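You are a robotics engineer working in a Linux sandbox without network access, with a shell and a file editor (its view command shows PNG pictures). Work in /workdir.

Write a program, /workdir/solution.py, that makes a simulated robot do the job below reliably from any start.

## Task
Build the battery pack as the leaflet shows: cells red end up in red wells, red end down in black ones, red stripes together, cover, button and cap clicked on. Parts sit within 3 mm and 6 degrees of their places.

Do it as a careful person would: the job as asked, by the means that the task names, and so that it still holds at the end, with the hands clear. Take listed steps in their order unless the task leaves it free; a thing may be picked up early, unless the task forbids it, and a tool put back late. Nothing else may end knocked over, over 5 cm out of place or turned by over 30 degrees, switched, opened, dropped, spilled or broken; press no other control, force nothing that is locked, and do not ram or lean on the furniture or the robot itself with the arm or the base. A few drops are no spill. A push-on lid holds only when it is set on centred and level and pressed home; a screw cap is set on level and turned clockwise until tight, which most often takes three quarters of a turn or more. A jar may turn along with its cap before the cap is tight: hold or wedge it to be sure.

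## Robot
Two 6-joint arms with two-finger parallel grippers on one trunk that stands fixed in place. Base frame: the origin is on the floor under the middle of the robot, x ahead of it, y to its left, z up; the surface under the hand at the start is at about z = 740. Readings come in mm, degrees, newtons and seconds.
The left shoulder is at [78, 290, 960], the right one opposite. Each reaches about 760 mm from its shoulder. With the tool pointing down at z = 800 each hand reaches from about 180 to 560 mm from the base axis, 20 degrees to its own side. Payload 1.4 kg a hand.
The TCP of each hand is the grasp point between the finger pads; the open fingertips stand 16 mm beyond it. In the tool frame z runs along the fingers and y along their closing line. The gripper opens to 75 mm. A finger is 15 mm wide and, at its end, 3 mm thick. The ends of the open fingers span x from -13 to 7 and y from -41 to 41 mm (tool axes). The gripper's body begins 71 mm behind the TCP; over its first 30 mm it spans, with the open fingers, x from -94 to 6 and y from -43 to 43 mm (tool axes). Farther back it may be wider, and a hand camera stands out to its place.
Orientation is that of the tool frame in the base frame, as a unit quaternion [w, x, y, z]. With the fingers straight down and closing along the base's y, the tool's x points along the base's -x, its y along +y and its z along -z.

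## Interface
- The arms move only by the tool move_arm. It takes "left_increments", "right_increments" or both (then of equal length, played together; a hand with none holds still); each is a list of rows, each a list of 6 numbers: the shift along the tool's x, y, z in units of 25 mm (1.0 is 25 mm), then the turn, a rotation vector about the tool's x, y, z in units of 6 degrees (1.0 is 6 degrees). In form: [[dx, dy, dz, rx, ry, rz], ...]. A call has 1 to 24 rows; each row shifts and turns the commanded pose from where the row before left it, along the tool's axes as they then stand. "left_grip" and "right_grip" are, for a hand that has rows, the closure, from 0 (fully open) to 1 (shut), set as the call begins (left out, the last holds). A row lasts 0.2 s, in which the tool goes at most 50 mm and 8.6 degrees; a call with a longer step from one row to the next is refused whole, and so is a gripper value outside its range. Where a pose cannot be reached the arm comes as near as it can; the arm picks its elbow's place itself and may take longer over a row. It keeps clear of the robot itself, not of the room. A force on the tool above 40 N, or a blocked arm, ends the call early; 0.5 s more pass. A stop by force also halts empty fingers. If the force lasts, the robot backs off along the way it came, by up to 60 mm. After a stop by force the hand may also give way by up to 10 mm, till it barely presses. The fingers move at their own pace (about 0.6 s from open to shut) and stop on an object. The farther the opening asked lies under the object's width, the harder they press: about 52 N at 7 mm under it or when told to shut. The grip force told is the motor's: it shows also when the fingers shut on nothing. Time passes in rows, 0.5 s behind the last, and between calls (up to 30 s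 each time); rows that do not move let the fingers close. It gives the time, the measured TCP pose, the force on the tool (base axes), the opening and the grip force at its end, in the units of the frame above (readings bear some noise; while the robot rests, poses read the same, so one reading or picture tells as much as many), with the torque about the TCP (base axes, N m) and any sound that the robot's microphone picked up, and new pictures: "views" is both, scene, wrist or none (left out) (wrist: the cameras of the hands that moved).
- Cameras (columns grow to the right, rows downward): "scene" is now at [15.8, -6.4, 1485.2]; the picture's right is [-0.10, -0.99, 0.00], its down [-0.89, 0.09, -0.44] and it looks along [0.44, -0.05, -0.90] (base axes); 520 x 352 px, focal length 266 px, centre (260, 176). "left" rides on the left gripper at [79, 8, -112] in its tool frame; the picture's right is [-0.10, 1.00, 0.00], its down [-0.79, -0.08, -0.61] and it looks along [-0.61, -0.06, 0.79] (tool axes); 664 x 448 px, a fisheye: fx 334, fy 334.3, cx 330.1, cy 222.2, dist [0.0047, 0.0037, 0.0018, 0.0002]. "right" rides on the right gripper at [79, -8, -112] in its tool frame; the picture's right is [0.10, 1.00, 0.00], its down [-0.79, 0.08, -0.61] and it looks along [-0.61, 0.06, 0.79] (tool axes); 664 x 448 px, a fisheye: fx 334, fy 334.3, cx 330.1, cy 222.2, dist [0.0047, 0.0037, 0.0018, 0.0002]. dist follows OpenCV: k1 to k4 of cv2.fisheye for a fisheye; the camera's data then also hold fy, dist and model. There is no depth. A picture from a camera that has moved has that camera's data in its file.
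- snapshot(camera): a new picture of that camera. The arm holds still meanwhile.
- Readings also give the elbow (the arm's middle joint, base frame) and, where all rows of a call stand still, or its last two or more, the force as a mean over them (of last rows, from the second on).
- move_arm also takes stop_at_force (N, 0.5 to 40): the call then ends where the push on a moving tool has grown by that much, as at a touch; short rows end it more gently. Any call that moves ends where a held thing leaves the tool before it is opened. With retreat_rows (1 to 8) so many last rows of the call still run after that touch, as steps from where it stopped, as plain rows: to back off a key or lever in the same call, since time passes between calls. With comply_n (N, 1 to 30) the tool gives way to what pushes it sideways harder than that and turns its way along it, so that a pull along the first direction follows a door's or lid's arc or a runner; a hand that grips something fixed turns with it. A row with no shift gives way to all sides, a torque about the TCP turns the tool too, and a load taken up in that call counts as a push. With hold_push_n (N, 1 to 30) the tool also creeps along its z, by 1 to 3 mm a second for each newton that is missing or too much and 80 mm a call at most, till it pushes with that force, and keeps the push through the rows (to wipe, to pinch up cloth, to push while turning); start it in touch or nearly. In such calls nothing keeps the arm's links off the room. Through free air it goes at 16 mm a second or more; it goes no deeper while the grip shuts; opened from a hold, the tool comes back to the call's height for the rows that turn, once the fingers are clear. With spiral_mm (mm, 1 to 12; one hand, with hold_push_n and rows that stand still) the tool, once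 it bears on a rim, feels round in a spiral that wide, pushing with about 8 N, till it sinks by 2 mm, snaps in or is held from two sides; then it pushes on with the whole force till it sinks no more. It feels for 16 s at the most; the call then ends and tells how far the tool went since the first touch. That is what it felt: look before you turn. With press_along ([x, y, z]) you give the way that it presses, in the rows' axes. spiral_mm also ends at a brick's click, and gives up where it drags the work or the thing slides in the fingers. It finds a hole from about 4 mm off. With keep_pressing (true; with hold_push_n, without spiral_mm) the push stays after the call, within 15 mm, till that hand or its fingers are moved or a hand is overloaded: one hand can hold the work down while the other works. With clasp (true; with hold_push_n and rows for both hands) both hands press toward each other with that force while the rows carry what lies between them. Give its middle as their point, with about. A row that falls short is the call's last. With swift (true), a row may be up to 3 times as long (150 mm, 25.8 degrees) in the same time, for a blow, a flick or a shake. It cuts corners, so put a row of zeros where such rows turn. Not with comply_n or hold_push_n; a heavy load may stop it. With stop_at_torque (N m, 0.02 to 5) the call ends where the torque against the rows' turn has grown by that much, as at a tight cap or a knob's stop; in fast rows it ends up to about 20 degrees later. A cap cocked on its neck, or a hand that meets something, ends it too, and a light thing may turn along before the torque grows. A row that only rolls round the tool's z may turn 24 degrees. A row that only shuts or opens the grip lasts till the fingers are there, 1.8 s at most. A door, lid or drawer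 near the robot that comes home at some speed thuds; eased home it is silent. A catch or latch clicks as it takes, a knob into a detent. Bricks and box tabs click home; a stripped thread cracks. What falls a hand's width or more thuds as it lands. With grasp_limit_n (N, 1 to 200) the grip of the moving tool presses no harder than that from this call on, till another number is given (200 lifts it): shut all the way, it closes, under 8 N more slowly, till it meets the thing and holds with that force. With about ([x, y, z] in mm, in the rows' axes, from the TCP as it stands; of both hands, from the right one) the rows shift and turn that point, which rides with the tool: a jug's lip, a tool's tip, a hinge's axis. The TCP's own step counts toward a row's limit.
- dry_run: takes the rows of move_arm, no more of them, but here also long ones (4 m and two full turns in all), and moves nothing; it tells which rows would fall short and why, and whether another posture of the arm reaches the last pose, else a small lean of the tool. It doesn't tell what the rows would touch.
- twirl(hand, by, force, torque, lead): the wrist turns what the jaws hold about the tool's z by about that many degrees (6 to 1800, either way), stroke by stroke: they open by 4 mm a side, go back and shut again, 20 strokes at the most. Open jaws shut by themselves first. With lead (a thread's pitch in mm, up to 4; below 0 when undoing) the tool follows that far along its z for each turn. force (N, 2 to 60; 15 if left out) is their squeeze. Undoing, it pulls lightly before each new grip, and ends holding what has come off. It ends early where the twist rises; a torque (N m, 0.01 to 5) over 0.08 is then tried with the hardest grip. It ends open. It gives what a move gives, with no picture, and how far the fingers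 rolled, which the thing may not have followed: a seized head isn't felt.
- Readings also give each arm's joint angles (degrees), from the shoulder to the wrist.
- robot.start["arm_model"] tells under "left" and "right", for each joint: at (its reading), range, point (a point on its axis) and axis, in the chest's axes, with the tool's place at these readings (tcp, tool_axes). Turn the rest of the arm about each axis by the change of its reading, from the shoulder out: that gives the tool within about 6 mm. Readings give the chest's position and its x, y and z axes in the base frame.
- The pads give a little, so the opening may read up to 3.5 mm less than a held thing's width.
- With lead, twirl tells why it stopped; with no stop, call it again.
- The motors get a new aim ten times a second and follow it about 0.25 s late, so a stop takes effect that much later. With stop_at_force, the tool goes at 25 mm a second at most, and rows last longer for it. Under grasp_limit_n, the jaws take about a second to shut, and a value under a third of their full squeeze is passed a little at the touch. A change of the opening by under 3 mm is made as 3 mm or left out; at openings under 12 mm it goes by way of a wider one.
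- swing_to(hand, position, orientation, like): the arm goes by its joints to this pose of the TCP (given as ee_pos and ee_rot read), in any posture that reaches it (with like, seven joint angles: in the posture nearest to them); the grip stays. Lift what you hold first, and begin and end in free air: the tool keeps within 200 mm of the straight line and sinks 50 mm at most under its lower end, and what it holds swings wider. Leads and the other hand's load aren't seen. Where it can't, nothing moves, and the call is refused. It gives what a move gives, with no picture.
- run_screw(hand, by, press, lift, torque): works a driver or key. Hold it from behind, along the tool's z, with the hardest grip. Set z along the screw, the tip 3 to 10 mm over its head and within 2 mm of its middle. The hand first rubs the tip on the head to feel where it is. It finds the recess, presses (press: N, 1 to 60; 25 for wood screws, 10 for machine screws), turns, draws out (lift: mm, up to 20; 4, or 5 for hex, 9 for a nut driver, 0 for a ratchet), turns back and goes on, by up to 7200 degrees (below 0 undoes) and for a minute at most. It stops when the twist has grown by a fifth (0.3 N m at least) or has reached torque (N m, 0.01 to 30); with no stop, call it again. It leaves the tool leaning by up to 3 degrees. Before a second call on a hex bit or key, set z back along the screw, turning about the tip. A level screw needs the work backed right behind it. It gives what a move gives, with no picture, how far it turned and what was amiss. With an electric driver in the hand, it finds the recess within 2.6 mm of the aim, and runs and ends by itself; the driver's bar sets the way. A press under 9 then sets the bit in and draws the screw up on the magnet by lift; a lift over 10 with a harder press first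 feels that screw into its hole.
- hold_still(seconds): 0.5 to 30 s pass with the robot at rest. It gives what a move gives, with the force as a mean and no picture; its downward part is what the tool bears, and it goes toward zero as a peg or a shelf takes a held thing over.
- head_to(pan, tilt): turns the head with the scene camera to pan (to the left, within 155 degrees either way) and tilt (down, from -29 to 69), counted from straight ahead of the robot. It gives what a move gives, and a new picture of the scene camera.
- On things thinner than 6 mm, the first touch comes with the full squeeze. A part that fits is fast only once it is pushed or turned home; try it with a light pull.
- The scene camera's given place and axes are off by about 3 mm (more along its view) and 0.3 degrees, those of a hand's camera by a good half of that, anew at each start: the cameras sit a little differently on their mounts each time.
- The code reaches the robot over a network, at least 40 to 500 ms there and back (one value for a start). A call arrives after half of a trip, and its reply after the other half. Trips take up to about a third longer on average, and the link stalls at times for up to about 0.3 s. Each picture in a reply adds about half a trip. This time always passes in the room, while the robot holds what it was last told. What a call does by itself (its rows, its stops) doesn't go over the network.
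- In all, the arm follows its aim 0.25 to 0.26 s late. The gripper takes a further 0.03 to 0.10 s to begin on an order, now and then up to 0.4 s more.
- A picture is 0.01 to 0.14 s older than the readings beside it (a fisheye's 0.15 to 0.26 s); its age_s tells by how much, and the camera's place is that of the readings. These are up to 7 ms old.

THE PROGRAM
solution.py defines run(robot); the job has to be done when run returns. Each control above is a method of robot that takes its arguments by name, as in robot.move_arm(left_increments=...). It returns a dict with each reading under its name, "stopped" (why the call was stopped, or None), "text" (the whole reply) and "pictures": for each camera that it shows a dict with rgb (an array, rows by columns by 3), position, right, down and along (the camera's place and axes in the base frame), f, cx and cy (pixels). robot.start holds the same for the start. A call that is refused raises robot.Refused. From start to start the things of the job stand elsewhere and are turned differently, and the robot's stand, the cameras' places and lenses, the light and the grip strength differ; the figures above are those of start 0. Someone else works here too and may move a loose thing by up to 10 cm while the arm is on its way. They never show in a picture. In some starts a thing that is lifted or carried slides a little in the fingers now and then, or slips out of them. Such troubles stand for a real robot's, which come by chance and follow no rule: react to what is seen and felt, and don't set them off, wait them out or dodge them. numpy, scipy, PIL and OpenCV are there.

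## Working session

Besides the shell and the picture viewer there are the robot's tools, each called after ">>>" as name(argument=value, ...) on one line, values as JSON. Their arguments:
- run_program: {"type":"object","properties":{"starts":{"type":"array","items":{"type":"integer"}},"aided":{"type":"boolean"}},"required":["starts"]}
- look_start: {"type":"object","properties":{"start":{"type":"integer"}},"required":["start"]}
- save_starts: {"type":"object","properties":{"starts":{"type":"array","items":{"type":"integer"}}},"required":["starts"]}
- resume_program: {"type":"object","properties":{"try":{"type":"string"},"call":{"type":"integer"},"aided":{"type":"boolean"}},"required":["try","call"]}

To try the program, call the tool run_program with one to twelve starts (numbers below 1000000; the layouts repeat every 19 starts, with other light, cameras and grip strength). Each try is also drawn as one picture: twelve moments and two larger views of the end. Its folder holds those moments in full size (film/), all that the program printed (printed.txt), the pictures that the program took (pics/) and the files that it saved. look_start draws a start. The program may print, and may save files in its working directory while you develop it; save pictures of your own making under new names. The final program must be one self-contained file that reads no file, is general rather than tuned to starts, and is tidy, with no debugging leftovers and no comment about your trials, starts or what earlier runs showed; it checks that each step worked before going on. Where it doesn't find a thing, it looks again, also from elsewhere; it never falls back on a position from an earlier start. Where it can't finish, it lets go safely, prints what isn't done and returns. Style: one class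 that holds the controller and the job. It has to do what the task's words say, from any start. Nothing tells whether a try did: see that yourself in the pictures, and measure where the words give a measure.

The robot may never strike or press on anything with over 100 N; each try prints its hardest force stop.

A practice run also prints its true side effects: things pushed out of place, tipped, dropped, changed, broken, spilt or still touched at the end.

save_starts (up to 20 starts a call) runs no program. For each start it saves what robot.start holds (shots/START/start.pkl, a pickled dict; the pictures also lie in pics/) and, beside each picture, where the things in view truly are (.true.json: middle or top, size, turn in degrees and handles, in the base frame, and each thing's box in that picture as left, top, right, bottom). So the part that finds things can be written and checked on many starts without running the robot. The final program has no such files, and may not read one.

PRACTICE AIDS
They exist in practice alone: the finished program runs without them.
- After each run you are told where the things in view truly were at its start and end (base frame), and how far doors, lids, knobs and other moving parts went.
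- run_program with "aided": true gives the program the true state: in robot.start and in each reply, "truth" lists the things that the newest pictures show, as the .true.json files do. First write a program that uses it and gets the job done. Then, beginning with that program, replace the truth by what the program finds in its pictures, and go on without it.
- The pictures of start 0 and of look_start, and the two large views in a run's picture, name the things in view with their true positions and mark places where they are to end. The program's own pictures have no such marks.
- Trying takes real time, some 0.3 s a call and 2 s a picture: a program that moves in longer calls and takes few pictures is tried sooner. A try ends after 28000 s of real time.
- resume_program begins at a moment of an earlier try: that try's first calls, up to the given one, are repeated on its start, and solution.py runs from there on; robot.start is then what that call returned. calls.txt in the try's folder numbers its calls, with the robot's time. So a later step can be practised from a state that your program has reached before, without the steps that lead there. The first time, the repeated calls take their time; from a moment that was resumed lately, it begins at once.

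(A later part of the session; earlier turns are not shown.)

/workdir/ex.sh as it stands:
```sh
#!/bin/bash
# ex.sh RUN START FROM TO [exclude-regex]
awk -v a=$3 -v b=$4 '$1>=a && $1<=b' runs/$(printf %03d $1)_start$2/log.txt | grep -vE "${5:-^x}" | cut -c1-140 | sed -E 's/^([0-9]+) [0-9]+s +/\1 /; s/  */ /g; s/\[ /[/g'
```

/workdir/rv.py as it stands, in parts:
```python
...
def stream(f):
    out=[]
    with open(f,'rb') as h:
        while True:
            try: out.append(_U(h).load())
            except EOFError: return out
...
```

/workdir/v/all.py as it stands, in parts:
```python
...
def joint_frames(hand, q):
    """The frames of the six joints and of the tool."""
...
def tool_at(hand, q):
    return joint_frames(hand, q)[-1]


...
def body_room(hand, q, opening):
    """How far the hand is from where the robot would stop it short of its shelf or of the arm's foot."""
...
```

```bash
cd /workdir && for s in 82 92 93; do grep -E "STOP" runs/027_start$s/log.txt | cut -c1-330 | head -3; done; ./ex.sh 27 82 282 300 'look|glide|STOP'; ./ex.sh 27 78 372 382 'look'; ./ex.sh 27 84 107 112; ./ex.sh 27 93 176 200 'STOP|look'
```

```text
286 846s STOP SHORT ["right hand out of reach, approached as far as the arm can: row 23 (row 23: the arm would meet the robot's body; short by 6.0 mm and 0.0 degrees)"]
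288 849s STOP SHORT ["right hand out of reach, approached as far as the arm can: row 7 (row 7: the arm would meet the robot's body; short by 8.0 mm and 0.0 degrees)"]
290 853s STOP SHORT ["right hand out of reach, approached as far as the arm can: row 7 (row 7: the arm would meet the robot's body; short by 8.0 mm and 0.0 degrees)"]
152 456s STOP SHORT ["left hand out of reach, approached as far as the arm can: row 12 (row 12: the arm would meet the robot's body; short by 8.0 mm and 0.0 degrees)"]
154 460s STOP SHORT ["left hand out of reach, approached as far as the arm can: row 10 (row 10: the arm would meet the robot's body; short by 7.0 mm and 0.0 degrees)"]
178 560s STOP SHORT ["right hand out of reach, approached as far as the arm can: row 6 (row 6: the arm would meet the robot's body; short by 9.0 mm and 0.0 degrees)"]
180 564s STOP SHORT ["right hand out of reach, approached as far as the arm can: row 10 (row 10: the arm would meet the robot's body; short by 3.0 mm and 0.0 degrees)"]
182 568s STOP SHORT ["right hand out of reach, approached as far as the arm can: row 10 (row 10: the arm would meet the robot's body; short by 5.0 mm and 0.0 degrees)"]
282 jaws 68.5 -> 68.4, 0 N
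282 SETBACK the cover slipped out
284 search: missing [] cpu 46
284 TAKE cover right grasp 108 w 14 skew 0 seats False cost 16.3 [47.9 -111.5 29. ]
291 TRAVEL FAILED right
291 SETBACK the arm did not get there
291 TAKE cover right grasp 108 w 14 skew 0 seats False cost 22.3 [47.9 -111.5 29. ]
297 TRAVEL FAILED right
297 SETBACK the arm did not get there
297 TAKE cover right grasp 109 w 14 skew 0 seats False cost 26.1 [47.9 -111.5 29. ]
372 glide miss [1.9 -0.3 6.7] F [1 1 2]
372 lower False height 4.4 off [0.8 1.9]
373 push 4 N moved [-3.1 1. -3.2 0.2 0.9 0.2] F [1 1 1]
374 glide miss [-0.5 0.9 4.1] F [-1 -1 1]
374 lower True height 1.0 off [-0.3 1.3]
375 push 15 N moved [-1.2 1. -0.6 -0. -0.1 0.1] F [-4 -4 2]
376 push 24 N moved [0.7 -1.6 -0.1 0. -0. -0.1] F [-4 -4 1]
377 STOPPED move_arm stopped in row 11 (right hand): the arm was blocked (hand on something outside); the commanded pose is now the me
378 push 30 N moved [2.2 -0.6 1.7 0.2 -0.5 0.1] F [-2 -2 -1]
380 jaws 24.1 -> 24.9, 0 N
381 glide miss [0.1 0.2 -0.7] F [1 1 1]
381 refit COVER 0.83/658/0.97 [-0.1 -0.1 0.1 -0. -0. -0.1] 
381 refit BUTTON 0.74/122/0.92 [-0.2 0. 1. -0.3 -0.4 -0.2] 
381 sits True [-0.1 0.2 1. -0.3 -0.4 -0.1] pack [nan nan nan nan nan nan nan nan nan nan nan nan nan nan nan nan nan 97.]
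381 PRESS ON
107 look l 0.77/667 jump [-0.6 0.3 -0.2] held 0.75 [-0.2 0.1 -1.5 -0.1 0.2 -0. ]
110 look l 0.76/683 jump [-0. 1.2 -0.1] held 0.58 [-1.2 0.1 -1.5 -0.2 -0.7 -0. ]
110 TRAVEL FAILED left
110 SETBACK the arm did not get there
110 SET DOWN [-262.4 46.6 0. ] [0. 0. 1.]
111 look l 0.80/530 jump [0.6 0.8 -0.3] held 0.71 [-2.2 -0.1 -1.5 -0. -1.5 0. ]
112 glide miss [-1.5 0. 1. ] F [-2 0 2]
183 TRAVEL FAILED right
183 SETBACK the arm did not get there
183 TAKE cell right grasp 15 w 18 skew 0 seats True cost 15.6 [-57.3 -56.1 9.3]
189 TRAVEL FAILED right
189 SETBACK the arm did not get there
189 TAKE cell left grasp 24 w 18 skew 0 seats False cost 22.6 [-57.3 -56.1 9.3]
192 refit CELL 0.74/221/0.99 [0.3 -0.8 -0.8 0.3 0.9 -0.2] 
193 glide miss [0.1 0.4 -0.5] F [0 1 0]
193 refit CELL 0.68/220/0.96 [0.1 -0.1 -0.4 0.1 0.1 -0.1] 
194 glide miss [1.8 -1.7 6.3] F [-2 2 3]
195 glide miss [2.7 -1.3 6.4] F [1 -1 4]
196 glide miss [2.4 -2.1 5.7] F [0 0 5]
197 jaws 32.0 -> 31.7, 0 N
198 glide miss [1.2 -0.6 1. ] F [1 0 0]
198 SETBACK the jaws missed the cell
```

```bash
cd /workdir && cat > t9.py <<'E'
from rv import *
import re
# where the arm stood at each self-collision stop
out=[]
for d in sorted(glob.glob('/workdir/runs/0[12]*_start*')):
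    if not _os.path.exists(d+'/plays.pkl'): continue
    ns=[(int(l.split()[0]),l) for l in open(d+'/log.txt') if "robot's body" in l and 'SHORT' in l]
    if not ns: continue
    P=stream(d+'/plays.pkl')
    for n,l in ns:
        p=[p for p in P if p['n']>=n][0]; h=p['hand']; q=p['q1']; T=tool_at(h,q)
        print(d[-11:],n,h[0],'q',q.round(),'tcp',T[:3,3].round(),'z',(T[:3,2]*10).round(),'room %.0f'%body_room(h,q,30),'goal %.0f'%body_room(h,p['rows'][-1],30),'wrist',joint_frames(h,q)[4][:3,3].round(),joint_frames(h,q)[3][:3,3].round())
E
python t9.py; grep -E "^(10[0-9]|110) " runs/027_start84/calls.txt | cut -c1-200; ./ex.sh 27 84 99 107
```

```text
100 297.7 s move_arm
101 299.7 s move_arm
102 305.3 s move_arm
103 306.2 s swing_to
104 306.3 s snapshot
105 309.2 s move_arm
106 310.1 s swing_to
107 310.1 s snapshot
108 313.1 s move_arm
109 314.0 s swing_to
110 314.0 s snapshot
99 glide miss [0.9 0.7 -0.7] F [3 -1 0]
100 jaws 0.0 -> 16.7, 56 N
101 glide miss [0. 0.2 -0.1] F [-1 0 -1]
101 look l 0.83/811 jump [0.2 -0.6 -0.4] held 0.60 [2.7 -0.3 -1.3 0.2 2.5 0. ]
101 INSERT 5
104 look l 0.77/688 jump [-0.8 -0.1 0.8] held 0.73 [1.2 -0. -1.6 -0. 1.3 -0. ]
107 look l 0.77/667 jump [-0.6 0.3 -0.2] held 0.75 [-0.2 0.1 -1.5 -0.1 0.2 -0. ]Traceback (most recent call last):
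  File "/workdir/t9.py", line 6, in <module>
    if not _os.path.exists(d+'/plays.pkl'): continue
           ^^^
NameError: name '_os' is not defined
```

```bash
cd /workdir && sed -i 's/_os.path/os.path/; s/^import re/import re,os/' t9.py; python t9.py; python - <<'E'
from rv import *
P=stream('/workdir/runs/027_start84/plays.pkl')
for p in P:
    if 101<=p['n']<=111:
        h=p['hand']; print(p['n'],len(p['rows']),'q0',p['q0'],'goal',p['rows'][-1],'q1',p['q1'],tool_at(h,p['q1'])[:3,3]-tool_at(h,p['rows'][-1])[:3,3])
E
```

```text
027_start82 286 r q [ 83.  42.  95.  35. 149. -13.] tcp [254.  63. 864.] z [ 9. -0. -5.] room 16 goal 12 wrist [112. 113. 946.] [ 110.  103. 1019.]
027_start82 288 r q [ 83.  41.  96.  35. 149. -13.] tcp [253.  62. 864.] z [ 9. -0. -5.] room 15 goal 12 wrist [110. 112. 946.] [ 109.  102. 1019.]
027_start82 290 r q [ 83.  42.  95.  36. 149. -12.] tcp [252.  62. 865.] z [ 9. -0. -5.] room 15 goal 12 wrist [110. 113. 947.] [ 109.  103. 1020.]
027_start82 292 r q [ 83.  42.  95.  36. 149. -12.] tcp [253.  63. 864.] z [ 9. -0. -5.] room 15 goal 12 wrist [110. 113. 946.] [ 109.  103. 1019.]
027_start82 294 r q [ 83.  42.  95.  36. 149. -12.] tcp [252.  64. 866.] z [ 9. -0. -5.] room 14 goal 12 wrist [110. 114. 948.] [ 108.  104. 1021.]
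027_start82 296 r q [ 83.  41.  96.  35. 149. -13.] tcp [253.  64. 864.] z [ 9. -0. -5.] room 15 goal 12 wrist [110. 113. 946.] [ 109.  103. 1019.]
027_start82 298 r q [ 83.  28. 123.  -4. 144. -34.] tcp [253.  48. 862.] z [ 8.  2. -5.] room 2 goal -4 wrist [103.  54. 947.] [  98.   13. 1009.]
027_start82 300 r q [ 83.  28. 123.  -5. 144. -34.] tcp [254.  46. 862.] z [ 8.  2. -5.] room 2 goal -4 wrist [104.  52. 946.] [  99.   12. 1008.]
027_start82 302 r q [ 83.  28. 123.  -4. 144. -34.] tcp [253.  47. 862.] z [ 8.  2. -5.] room 2 goal -4 wrist [104.  53. 948.] [  99.   13. 1010.]
027_start82 304 r q [ 83.  28. 123.  -4. 144. -34.] tcp [253.  46. 861.] z [ 8.  2. -5.] room 1 goal -4 wrist [104.  52. 946.] [  99.   12. 1008.]
027_start82 306 r q [ 83.  28. 123.  -4. 144. -34.] tcp [253.  45. 861.] z [ 8.  2. -5.] room 1 goal -4 wrist [104.  52. 946.] [  99.   13. 1008.]
027_start82 308 r q [ 83.  28. 123.  -4. 144. -34.] tcp [253.  47. 863.] z [ 8.  2. -5.] room 3 goal -4 wrist [104.  53. 947.] [  99.   13. 1009.]
027_start82 311 l q [ 83.  14. 137.  11. 148. -13.] tcp [236.  58. 868.] z [ 9. -1. -5.] room 2 goal -6 wrist [ 93.  25. 958.] [  90.   47. 1028.]
027_start82 313 l q [ 83.  15. 137.  10. 148. -13.] tcp [236.  56. 867.] z [ 9. -1. -5.] room 1 goal -6 wrist [ 92.  22. 955.] [  90.   45. 1026.]
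027_start82 315 l q [ 83.  15. 137.  10. 148. -14.] tcp [236.  56. 868.] z [ 9. -1. -5.] room 2 goal -6 wrist [ 92.  23. 956.] [  89.   46. 1026.]
027_start82 319 r q [  76.   36.   94.   45.  114. -107.] tcp [268.  96. 855.] z [ 4. -0. -9.] room 1 goal -7 wrist [159.  97. 988.] [ 158.   91. 1062.]
027_start82 321 r q [  76.   36.   93.   44.  114. -107.] tcp [270.  98. 856.] z [ 4. -0. -9.] room 2 goal -6 wrist [160.  99. 988.] [ 159.   91. 1062.]
027_start82 323 r q [  76.   37.   93.   45.  114. -107.] tcp [270.  99. 856.] z [ 4. -0. -9.] room 3 goal -7 wrist [161. 100. 989.] [ 159.   93. 1063.]
027_start82 327 l q [ 83.  15. 137.  10. 148. -13.] tcp [235.  56. 867.] z [ 9. -1. -5.] room 1 goal -6 wrist [ 92.  23. 956.] [  89.   46. 1026.]
027_start82 329 l q [ 83.  15. 137.  10. 148. -13.] tcp [236.  57. 869.] z [ 9. -1. -5.] room 2 goal -6 wrist [ 92.  24. 957.] [  89.   47. 1027.]
027_start82 331 l q [ 84.  15. 137.  10. 148. -13.] tcp [234.  56. 868.] z [ 9. -1. -5.] room 1 goal -7 wrist [ 91.  24. 957.] [  88.   47. 1027.]
027_start82 334 r q [ 83.  41.  96.  35. 149. -12.] tcp [253.  62. 864.] z [ 9. -0. -5.] room 15 goal 12 wrist [110. 112. 945.] [ 109.  102. 1019.]
027_start82 336 r q [ 83.  41.  96.  36. 149. -13.] tcp [253.  62. 864.] z [ 9. -0. -5.] room 15 goal 12 wrist [111. 112. 946.] [ 110.  103. 1020.]
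027_start82 338 r q [ 83.  41.  95.  36. 149. -13.] tcp [253.  63. 865.] z [ 9. -0. -5.] room 15 goal 12 wrist [110. 113. 947.] [ 109.  103. 1020.]
027_start82 340 r q [  76.   36.   93.   45.  114. -106.] tcp [268.  98. 856.] z [ 4. -0. -9.] room 1 goal -7 wrist [159.  99. 989.] [ 157.   92. 1062.]
027_start82 342 r q [  76.   37.   93.   44.  114. -107.] tcp [270.  99. 855.] z [ 4. -0. -9.] room 2 goal -6 wrist [161.  99. 988.] [ 159.   92. 1061.]
027_start82 344 r q [  76.   36.   93.   45.  114. -107.] tcp [270.  99. 856.] z [ 4. -0. -9.] room 2 goal -7 wrist [160.  99. 989.] [ 158.   92. 1062.]
027_start82 346 r q [ 83.  26. 123.  -2. 144. -34.] tcp [253.  46. 872.] z [ 8.  2. -5.] room 10 goal -4 wrist [104.  53. 957.] [  99.   12. 1018.]
027_start82 348 r q [ 83.  28. 123.  -4. 144. -34.] tcp [253.  48. 863.] z [ 8.  2. -5.] room 3 goal -4 wrist [104.  53. 948.] [  99.   13. 1009.]
027_start82 350 r q [ 83.  28. 123.  -4. 144. -34.] tcp [253.  48. 863.] z [ 8.  2. -5.] room 2 goal -4 wrist [104.  54. 948.] [  99.   13. 1009.]
027_start92 152 l q [-77.   4. 158.   9.  45.  70.] tcp [244. 446. 847.] z [ 7. -0. -7.] room 11 goal 9 wrist [101. 480. 935.] [  98.  469. 1008.]
027_start92 154 l q [-77.  12. 157.   1.  45.  71.] tcp [246. 454. 826.] z [ 7. -0. -7.] room 17 goal 11 wrist [102. 486. 914.] [ 99. 475. 987.]
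027_start93 178 r q [  72.   32.  113.   32.  124. -101.] tcp [296.  13. 831.] z [ 5. -1. -8.] room 15 goal 13 wrist [169.  38. 945.] [ 168.   33. 1019.]
027_start93 180 r q [  72.   32.  113.   32.  124. -101.] tcp [296.  13. 833.] z [ 5. -1. -8.] room 15 goal 13 wrist [169.  37. 946.] [ 167.   33. 1020.]
027_start93 182 r q [  72.   31.  113.   32.  124. -101.] tcp [295.  13. 834.] z [ 5. -1. -8.] room 14 goal 12 wrist [168.  37. 947.] [ 166.   32. 1021.]
027_start93 184 r q [  72.   31.  113.   32.  124. -101.] tcp [294.  13. 834.] z [ 5. -1. -8.] room 14 goal 13 wrist [168.  37. 947.] [ 166.   32. 1021.]
027_start93 186 r q [  72.   32.  113.   32.  124. -101.] tcp [295.  14. 834.] z [ 5. -1. -8.] room 15 goal 13 wrist [168.  38. 947.] [ 167.   33. 1021.]
027_start93 188 r q [  72.   31.  113.   32.  124. -101.] tcp [294.  13. 834.] z [ 5. -1. -8.] room 14 goal 13 wrist [167.  37. 946.] [ 166.   32. 1020.]
101 5 q0 [ 13.5  23.4 115.5  41.3  89.   -0.2] goal [ 13.9  19.9 112.5  47.1  89.5   0.2] q1 [ 13.6  20.5 112.8  46.9  89.2   0. ] [-1.8  1.1 -3.9]
102 19 q0 [ 13.6  20.5 112.8  46.9  89.2   0. ] goal [ 36.6  34.7  86.2  56.2  85.6 -54.5] q1 [ 36.4  32.1  84.2  59.4  86.  -54.1] [ 1.7  1.2 26.1]
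105 7 q0 [ 36.3  32.   84.   59.9  86.1 -54.2] goal [ 36.4  34.7  86.2  56.2  85.6 -54.5] q1 [ 36.3  32.6  83.5  59.7  86.2 -54.5] [ 3.5  0.5 26. ]
108 7 q0 [ 36.4  32.3  83.5  60.2  86.4 -54.4] goal [ 36.4  34.7  86.2  56.2  85.6 -54.5] q1 [ 36.6  32.4  83.8  59.6  86.3 -54.2] [ 2.  -0.4 26. ]
111 16 q0 [ 36.7  31.8  83.9  60.3  86.6 -54.1] goal [-1.9 37.4 87.5 54.8 88.1 -2.5] q1 [-1.7 37.2 87.6 54.7 87.9 -2.7] [ 0.2 -1.7  0.8]
```

```bash
cd /workdir && ./ex.sh 27 86 197 206 ; echo; ./ex.sh 27 86 228 234; echo; ./ex.sh 27 88 166 173; echo; ./ex.sh 27 77 278 285
```

```text
198 look l 0.71/652 jump [2. 1.6 0.9] held 0.83 [-1. -0.1 0.3 0.1 0.3 -0. ]
198 refit CRADLE 0.75/257/0.95 [-0.3 0.2 0.1 -0. -0. -0.1] 
199 glide miss [-1.4 -0.1 -2.3] F [1 0 0]
199 look l 0.65/637 jump [0. 0.7 0. ] held 0.79 [-1. -0.1 0.4 0.1 0.3 -0.1]
199 refit CRADLE 0.74/236/0.94 [-0.3 0.3 0.2 -0. -0.1 0. ] 
200 glide miss [0.5 -0.9 1.1] F [1 -1 0]
200 look l 0.64/562 jump [0.4 0.1 -0.6] held 0.76 [-0.8 -0.2 0.2 0.1 -1.1 -0.1]
200 lower True height 10.5 off [1.2 1.2]
202 jaws 26.0 -> 25.7, 0 N
203 glide miss [0.7 -0.2 0.6] F [1 -1 0]
203 look l 0.72/696 jump [-1.5 -0.9 0.5] 
203 refit CRADLE 0.86/232/0.96 [-0.2 0.1 0.1 -0. 0. -0.2] 
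203 refit CELL 0.78/86/0.95 [-1.1 0.3 0.4 -3.9 -1.6 -0.3] 
204 look l 0.73/1035 jump [-0.6 1.5 -0.8] 
204 refit CRADLE 0.92/245/0.84 [0.2 0.2 0. 0. -0. 0.2] 
204 refit CELL 0.68/158/0.93 [2.6 -2.1 -0.5 0. -1.4 1.6] 
204 sits False [1.5 -2. -0.1 -3.9 -3.1 1.2] pack [78. 96. nan nan nan 92. 94. 95. 88. 88.]
204 SETBACK the cell does not sit in its place
205 look l 0.77/865 jump [0.2 -1.8 -0.7] 
206 look l 0.90/344 jump [0.3 0.3 0.1] 

228 glide miss [-1. 0.7 -1.4] F [1 0 0]
228 look l 0.71/678 jump [-0.4 0. -0.4] held 0.81 [8.3 -0.5 8.8 -0.4 1.7 2.3]
228 refit CRADLE 0.75/234/0.93 [-0.2 0.2 0.1 -0. -0. -0.1] 
229 glide miss [0.8 0.2 1.2] F [1 0 0]
229 look l 0.68/678 jump [-0.6 -0.2 -0.2] held 0.77 [8.4 -0.5 8.6 -0.6 1.8 2.6]
229 lower True height 11.0 off [-0.2 0.1]
231 jaws 26.0 -> 25.7, 0 N
232 glide miss [1.8 -0.7 1.5] F [1 -1 0]
232 look l 0.72/751 jump [-0.9 -0.4 0.7] 
232 refit CRADLE 0.83/232/0.93 [-0.2 0.2 0.2 -0. 0. -0.2] 
232 refit CELL 0.80/84/0.94 [-0.3 0.7 0.5 -1.5 -3.8 -0.1] 
233 look l 0.72/1016 jump [-1.8 1.1 -0.8] 
233 refit CRADLE 0.90/245/0.86 [0.2 0.2 0. 0. -0. 0.2] 
233 refit CELL 0.71/157/0.91 [2.4 -1.4 -0.5 -0.5 -0.6 0.7] 
233 sits False [2.1 -1. 0. -2. -4.3 0.6] pack [76. 92. nan nan nan 97. 95. 94. 87. 90.]
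233 SETBACK the cell does not sit in its place
234 look l 0.74/1013 jump [0.7 1.3 0. ] 

166 look l 0.74/621 jump [0.7 1.7 0.6] held 0.85 [-0.2 -0.1 -0.2 -0.1 1. 0.2]
166 refit CRADLE 0.77/250/0.93 [-0. -0.1 0.2 -0. -0. 0. ] 
167 glide miss [-1.5 1.6 -3.6] F [0 0 1]
167 look l 0.68/625 jump [0.1 -0.1 0.5] held 0.82 [-0.4 -0.1 0.2 0.1 2. -0. ]
167 refit CRADLE 0.76/231/0.94 [-0.2 -0. 0.2 -0. -0. -0. ] 
168 glide miss [1. -0.5 -0.1] F [1 0 0]
168 look l 0.68/475 jump [0. -1. -1.] held 0.83 [-0.2 -0.1 -0. 0.2 1.6 -0.3]
168 lower True height 8.8 off [1.6 0.5]
170 jaws 26.0 -> 25.8, 0 N
171 glide miss [1.6 -0.6 1. ] F [1 0 -1]
171 look l 0.72/647 jump [-0.7 -0.1 0.5] 
171 refit CRADLE 0.88/231/0.95 [-0.1 -0. 0.1 -0. 0. -0. ] 
171 refit CELL 0.77/82/0.93 [-0.3 0.5 0.8 -4.9 -3.6 -0.1] 
172 look l 0.73/999 jump [-0.5 1.3 -0.5] 
172 refit CRADLE 0.89/242/0.81 [0.2 0.2 0. 0. -0. 0.1] 
172 refit CELL 0.72/156/0.93 [2.9 -3. -0.6 0.3 -1.5 -2.8] 
172 sits False [2.4 -2.6 0.2 -4.8 -5. -3. ] pack [88. 92. nan nan nan 62. 92. 84. 84. 89.]
172 SETBACK the cell does not sit in its place
172 TAKE cell left grasp 11 w 18 skew 0 seats True cost 9.4 [-22.4 -11.9 69.8]
173 look l 0.80/794 jump [-0.5 -1. 0.7] 
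173 refit CELL 0.70/84/0.93 [-0.9 -0.3 -0.2 0. 2.4 -2.3] 

278 glide miss [0.1 -0.5 0.3] F [0 0 0]
278 look l 0.69/896 jump [-1. -0.8 0.2] held 0.70 [3.1 -0.1 0.7 -0.1 3.8 0. ]
278 refit CRADLE 0.86/279/0.87 [-0.2 0. 0.1 -0. 0. 0. ] 
279 glide miss [-0.7 0.5 7.7] F [3 -3 4]
279 look l 0.68/902 jump [-0.3 0.5 0. ] held 0.69 [-3.5 0.4 2.6 -0.9 -0.5 0. ] SLID
280 glide miss [-0.8 -0.8 -1.1] F [0 1 -1]
280 look l 0.71/873 jump [0.7 0. -0. ] held 0.69 [-1. 0.2 3. -0.7 1.7 0.1]
280 lower True height 9.2 off [-0.1 0.2]
282 jaws 26.0 -> 25.8, 0 N
283 glide miss [0.6 0.5 0.6] F [0 0 0]
283 look l 0.67/1094 jump [0.3 0.2 -0.5] 
283 refit CRADLE 0.87/293/0.84 [-0.1 0.1 -0. 0. 0. -0.1] 
283 refit CELL 0.82/80/0.85 [-3.1 -2.6 -2.7 -3.5 4. -0.3] 
284 look l 0.79/1007 jump [-1.1 -0.8 0.8] 
284 refit CRADLE 0.89/283/0.85 [0.2 0.1 0.2 0. -0. -0. ] 
284 refit CELL 0.71/222/0.72 [-1.7 1.7 3.4 2. 3.8 0.4] 
284 sits False [-4.9 -1.2 0.7 -1.4 7.7 0.3] pack [nan 84. 85. 89. 81. 82. 70. 50. 77.]
284 SETBACK the cell does not sit in its place
284 TAKE cell left grasp 13 w 18 skew 0 seats True cost 9.3 [2. -19.3 5.8]
285 look l 0.80/798 jump [1.1 -1.2 1.4] 
285 refit CELL 0.66/150/0.73 [1.1 0. -0.3 -1.6 -1.9 2.1] 
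```

```bash
cd /workdir && ./ex.sh 27 77 20 70 'glide'
```

```text
21 look l 0.90/170 jump [-2.9 -1.1 1.7] 
21 refit CRADLE 0.78/653/0.73 [-0.3 -0.3 1. 0.1 -0. 0.1] 
22 look l 0.91/148 jump [0.1 -0.1 -0.2] 
22 refit CRADLE 0.74/577/0.70 [-0. -0.3 0.3 -0.1 -0. 0.1] 
24 jaws 0.0 -> 6.4, 57 N
25 look l 0.91/151 jump [-0.4 0.5 -0.2] held 0.82 [-0.5 0.3 -1.6 -0.6 -0.5 -0.4]
25 INSERT 0
26 SETB DROP at [-333.8 -182.5 158.9]
27 SOUND thud
27 jaws 18.4 -> 18.4, 0 N
27 SETBACK the cradle slipped out
28 look l 0.87/877 jump [-0.2 0.3 0.2] 
29 look l 0.92/656 jump [-0.7 -0.1 -0.3] 
29 search: missing [] cpu 10
29 TAKE cradle left grasp 60 w 9 skew 0 seats True cost 13.0 [-358. -209.3 -11.6]
30 look l 0.88/133 jump [0.4 0.1 0.5] 
30 refit CRADLE 0.79/660/0.88 [-0.4 -0.2 0. 0.2 0.2 0. ] 
31 look l 0.86/121 jump [-0.7 -0.4 -0.2] 
31 refit CRADLE 0.78/598/0.84 [-0.2 -0.3 0. -0. -0.1 0.1] 
33 jaws 0.0 -> 6.1, 57 N
34 look l 0.87/122 jump [0.8 0.4 0.2] held 0.69 [0.1 0.1 -0.1 0.1 0.3 -0.1]
34 INSERT 0
36 SETBACK the cradle slipped out
37 look l 0.57/739 jump [-1.6 -0.5 -0.5] 
38 look l 0.59/794 jump [1.4 0.2 0.9] 
38 search: missing ['cradle'] cpu 20
39 look l 0.42/692 jump [0.2 0.4 0.1] 
39 search: missing ['cradle'] cpu 27
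41 look r 0.84/826 jump [-0.3 -0.6 -0. ] 
41 search: missing ['cradle'] cpu 23
43 look l 0.74/596 jump [0. 0.1 0.2] 
44 STOPPED move_arm stopped in row 7 (left hand): the held thing left the tool; the commanded pose is now the measured one | 'clock: 26
46 look l 0.83/697 jump [-0.2 -0.1 -0.3] 
47 look l 0.94/429 jump [-0.6 -0.7 0.2] 
48 look l 0.93/661 jump [0.5 0.8 0.6] 
49 look l 0.88/593 jump [-0.5 0.6 0.2] 
50 look l 0.89/445 jump [-0.4 0. -0.2] 
52 look l 0.75/558 jump [-1.1 0.4 -0.1] 
54 look r 0.84/593 jump [-0.5 -0.4 -0.6] 
55 look r 0.83/482 jump [-0.9 1.2 0.6] 
56 look r 0.89/565 jump [-0.6 -0.2 -0.6] 
57 look r 0.82/885 jump [0.9 0.1 0.2] 
58 look r 0.71/312 jump [-0.3 -0.6 -0.1] 
59 look r 0.86/406 jump [0. -0.2 -0.3] 
61 look r 0.70/349 jump [0.2 -0.8 -0.4] 
61 search: missing [] cpu 31
61 TAKE cradle left grasp 19 w 48 skew 0 seats True cost 8.0 [-145.6 -179.8 -0.8]
63 look l 0.90/403 jump [-0.1 -0.3 -0.5] 
63 refit CRADLE 0.58/541/0.75 [0.4 -0.2 0.2 -0.3 -0.6 -0.6] 
64 look l 0.91/313 jump [-0.7 -0.5 -0.1] 
64 refit CRADLE 0.58/421/0.65 [0. -0. -0.3 0.1 0.2 0.1] 
66 jaws 0.0 -> 47.0, 57 N
67 look l 0.92/303 jump [0.4 0.2 0.1] held 0.42 [-0.7 -0.2 -0.4 0.1 0.5 -0.1]
67 INSERT 0
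69 look l 0.91/129 jump [-1.1 0.5 0.6] held 0.62 [-0.9 -0.2 -0.8 0.1 0.2 -0.1]
69 refit TRAY 0.00/0/nan [0. 0. 0. 0. 0. 0.] NOT SHOWN
70 look l 0.92/120 jump [0.1 0.2 -0.5] held 0.63 [-1. -0.2 -1. 0.1 0. -0.2]
70 refit TRAY 0.00/0/nan [0. 0. 0. 0. 0. 0.] NOT SHOWN
```

```bash
cd /workdir && W=520 H=420 SC=1.5 C=3 python rv.py 27_77 34 36 63 69 100 151; ./ex.sh 27 77 71 160 'glide|look|refit TRAY|push' | head -60
```

```text
71 lower False height 12.8 off [0.5 2.2]
75 lower False height 13.2 off [0.6 0. ]
79 lower False height 12.9 off [0.2 1.3]
83 lower False height 13.0 off [0.7 1. ]
87 lower False height 12.9 off [2.4 -0.2]
91 lower False height 13.5 off [0. 3.3]
95 lower False height 13.0 off [1.9 -1.8]
99 lower False height 13.4 off [5.3 3. ]
101 SETBACK the cradle does not go in
101 SET DOWN [-46.2 -121.2 -0. ] [0. 0. 1.]
105 jaws 62.0 -> 62.1, 0 N
106 refit CRADLE 0.58/824/0.59 [0.6 -1.4 0.5 -0.6 -0.1 -0.1] 
106 TAKE cradle left grasp 6 w 48 skew 0 seats True cost 2.7 [-44.6 -120.6 0.5]
107 refit CRADLE 0.59/667/0.66 [-0.3 -0.2 -0.4 0.3 0.8 0.1] 
108 refit CRADLE 0.52/629/0.67 [0.2 -0.1 -0.3 0.2 -0.3 -0.1] 
110 jaws 0.0 -> 47.0, 57 N
111 INSERT 0
114 lower False height 12.2 off [-0.1 -1.6]
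118 lower False height 12.1 off [-0.2 0.1]
122 lower False height 12.5 off [0.3 0.7]
126 lower False height 12.1 off [-0.8 -1.5]
130 lower False height 12.5 off [0.5 -1.5]
134 lower False height 12.7 off [-2.4 -0.1]
138 lower False height 12.0 off [-0.2 -2.8]
142 lower False height 12.0 off [2.4 0.8]
144 SETBACK the cradle does not go in
144 SET DOWN [-346.2 58.8 0. ] [0. 0. 1.]
148 jaws 62.0 -> 62.1, 0 N
149 refit CRADLE 0.60/675/0.60 [-0.2 1.7 -0. 0.1 -0.3 0.7] 
149 TAKE cradle left grasp 4 w 48 skew 0 seats True cost 3.0 [-347.9 58.7 -0. ]
150 refit CRADLE 0.61/579/0.67 [-0.3 -0.2 0.1 -0.2 0.3 -0. ] 
151 refit CRADLE 0.49/559/0.58 [-0.3 -0. 0.1 -0. -0.2 -0. ] NOT SHOWN
151 SETBACK the cradle is not where it was
153 search: missing [] cpu 16
153 TAKE cradle left grasp 4 w 48 skew 0 seats True cost 3.0 [-355.3 78.7 -0.2]
154 refit CRADLE 0.86/576/0.84 [-0.2 0.2 0.4 0.1 -0.2 0. ] 
155 refit CRADLE 0.79/557/0.75 [0. -0. -0.1 -0.2 0.1 -0.1] 
157 jaws 0.0 -> 47.0, 57 N
158 INSERT 0Traceback (most recent call last):
  File "/workdir/rv.py", line 26, in <module>
    n=int(a.rstrip('r')); v,things=get(d,L,n); hand=v.blockers[:3]; held=v.blockers[3:]; v.blockers=hand
                                   ~~~^^^^^^^
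  File "/workdir/rv.py", line 18, in get
    l=L[n]; v=l['view']; files=[f for f in sorted(glob.glob(d+'/pics/*.png'),key=lambda f:int(f.split('/')[-1].split('_')[0])) if 'scene' not in f and '/000_' not in f]; k=sorted(L).index(n)
      ~^^^
KeyError: 100
```

View /workdir/v/a.png

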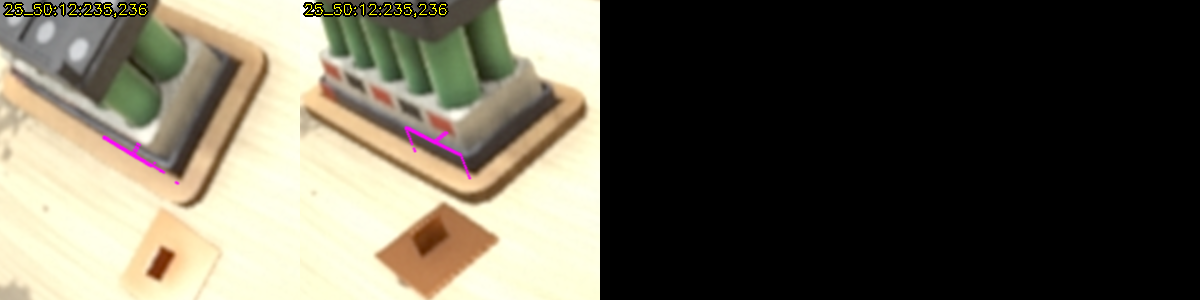

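```bash
cd /workdir && W=520 H=420 SC=1.3 C=3 python rv.py 27_77 34 36 63 69 106 151
```

```text
(no output)
```

View /workdir/v/a.png

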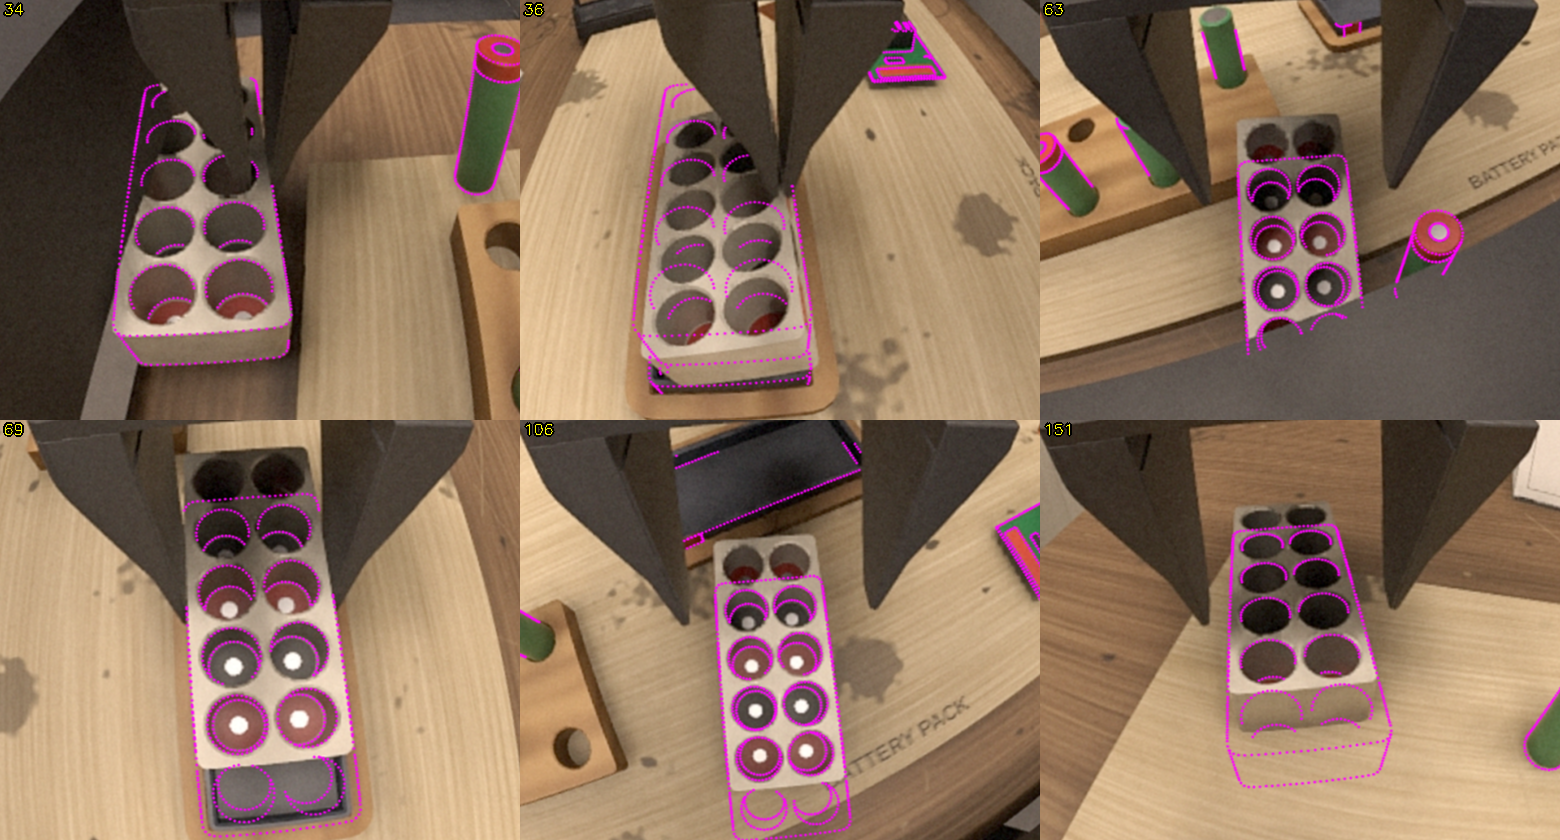

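```bash
cd /workdir && cat body3.py | cut -c1-260; ls dev; grep -l dry_run dev/* runs/*/solution.py | head; cat dev/body*.py 2>/dev/null | cut -c1-240
```

```text
from body import *
from scipy.optimize import least_squares
np.set_printoptions(threshold=100000)
def boxd(p,lo,hi):
    d=np.maximum(lo-p,p-hi); return length(np.maximum(d,0))+np.minimum(d.max(-1),0)
TB=tool_at('left',B); TF=tool_at('left',FREE)
# symmetric pairs of balls
S0=np.array([(90,0,-121,30),(4,40,15,18),(-8,40,15,18),(0,50,-50,20),(-25,45,-12,20),(-85,45,-75,20),(-50,60,-60,20),(-44,0,-140,55)],float)
n=len(S0)
def gaps(x,T):
    S=x[:4*n].reshape(n,4); Z0,W,cx,cr,cz=x[4*n:]; out=[]
    for s in (1,-1):
        Q=S[:,:3]*(1,s,1); Q[0,1]=S[0,1]
        P=apply(T,Q)
        a=boxd(P,np.array([-300,-W,0]),np.array([150,W,Z0]))
        b=np.maximum(length(P[...,:2]-(cx,300))-cr,P[...,2]-cz)
        out.append(np.stack([a,b],1)-S[:,3])
    return np.minimum(*out)
x0=np.r_[S0.ravel(),850,420,60,50,1050]
def res(x):
    return np.r_[gaps(x,TB).min((1,2)),1*np.minimum(gaps(x,TF[::2]).min((1,2)),0),(x-x0)/30]
r=least_squares(res,x0,loss='cauchy',f_scale=2); x=r.x
print(x[:4*n].reshape(n,4),x[4*n:]); g=gaps(x,TB); d=g.min((1,2))
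print(np.percentile(d,[0,1,5,25,50,75,90,95,100]),np.percentile(gaps(x,TF).min((1,2)),[0,.1,1]))
print(np.bincount(g.reshape(len(g),-1).argmin(1),minlength=2*n).reshape(2,n))
k=np.argsort(d); k=k[abs(d[k])>7]
print(np.c_[d,g.reshape(len(g),-1).argmin(1),TB[:,:3,3],TB[:,:3,2]*100,TB[:,:3,0]*100,apply(TB,(86,0,-121))][k].round().astype(int))
dither.py
first.py
full.py
log.py
res.py
sab.py
short.py
snap.py
survey.py
dev/snap.py
runs/015_start0/solution.py
runs/015_start2/solution.py
runs/015_start3/solution.py
runs/015_start5/solution.py
```

```bash
cd /workdir && ls && wc -l src/*.py
```

```text
004_start12_V.pkl
004_start12_W.pkl
004_start5_V.pkl
004_start5_W.pkl
W.pkl
__pycache__
ba.py
body.py
body2.py
body3.py
build.sh
cal.py
cal2.py
crop.py
crops.py
dev
dg.py
dims.json
dims.py
ed.py
em.py
ex.sh
explib.py
fing.py
ft.py
fv.py
gv.py
jl.py
joint.py
kin.py
lag.py
lag2.py
leaf.py
lg.sh
lib.py
m.py
meas.py
off.py
par.sh
pd.py
pics
pl.py
pl2.py
pt.py
rect.py
res.sh
rib.py
runs
rv.py
sb.sh
shots
solution.py
src
src_v1
src_v2
src_v3
src_v4
src_v5
st.py
start0
t.py
t1.py
t2.py
t3.py
t4.py
t5.py
t6.py
t7.py
t8.py
t9.py
top.py
top2.py
tri.py
truth.py
v
    97 src/a_geom.py
   125 src/b_solid.py
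    85 src/c_parts.py
   205 src/d_vision.py
   106 src/e_arm.py
   295 src/f_find.py
   150 src/g_paths.py
   328 src/h_plan.py
   337 src/k_robot.py
   275 src/l_job.py
  2003 total
```

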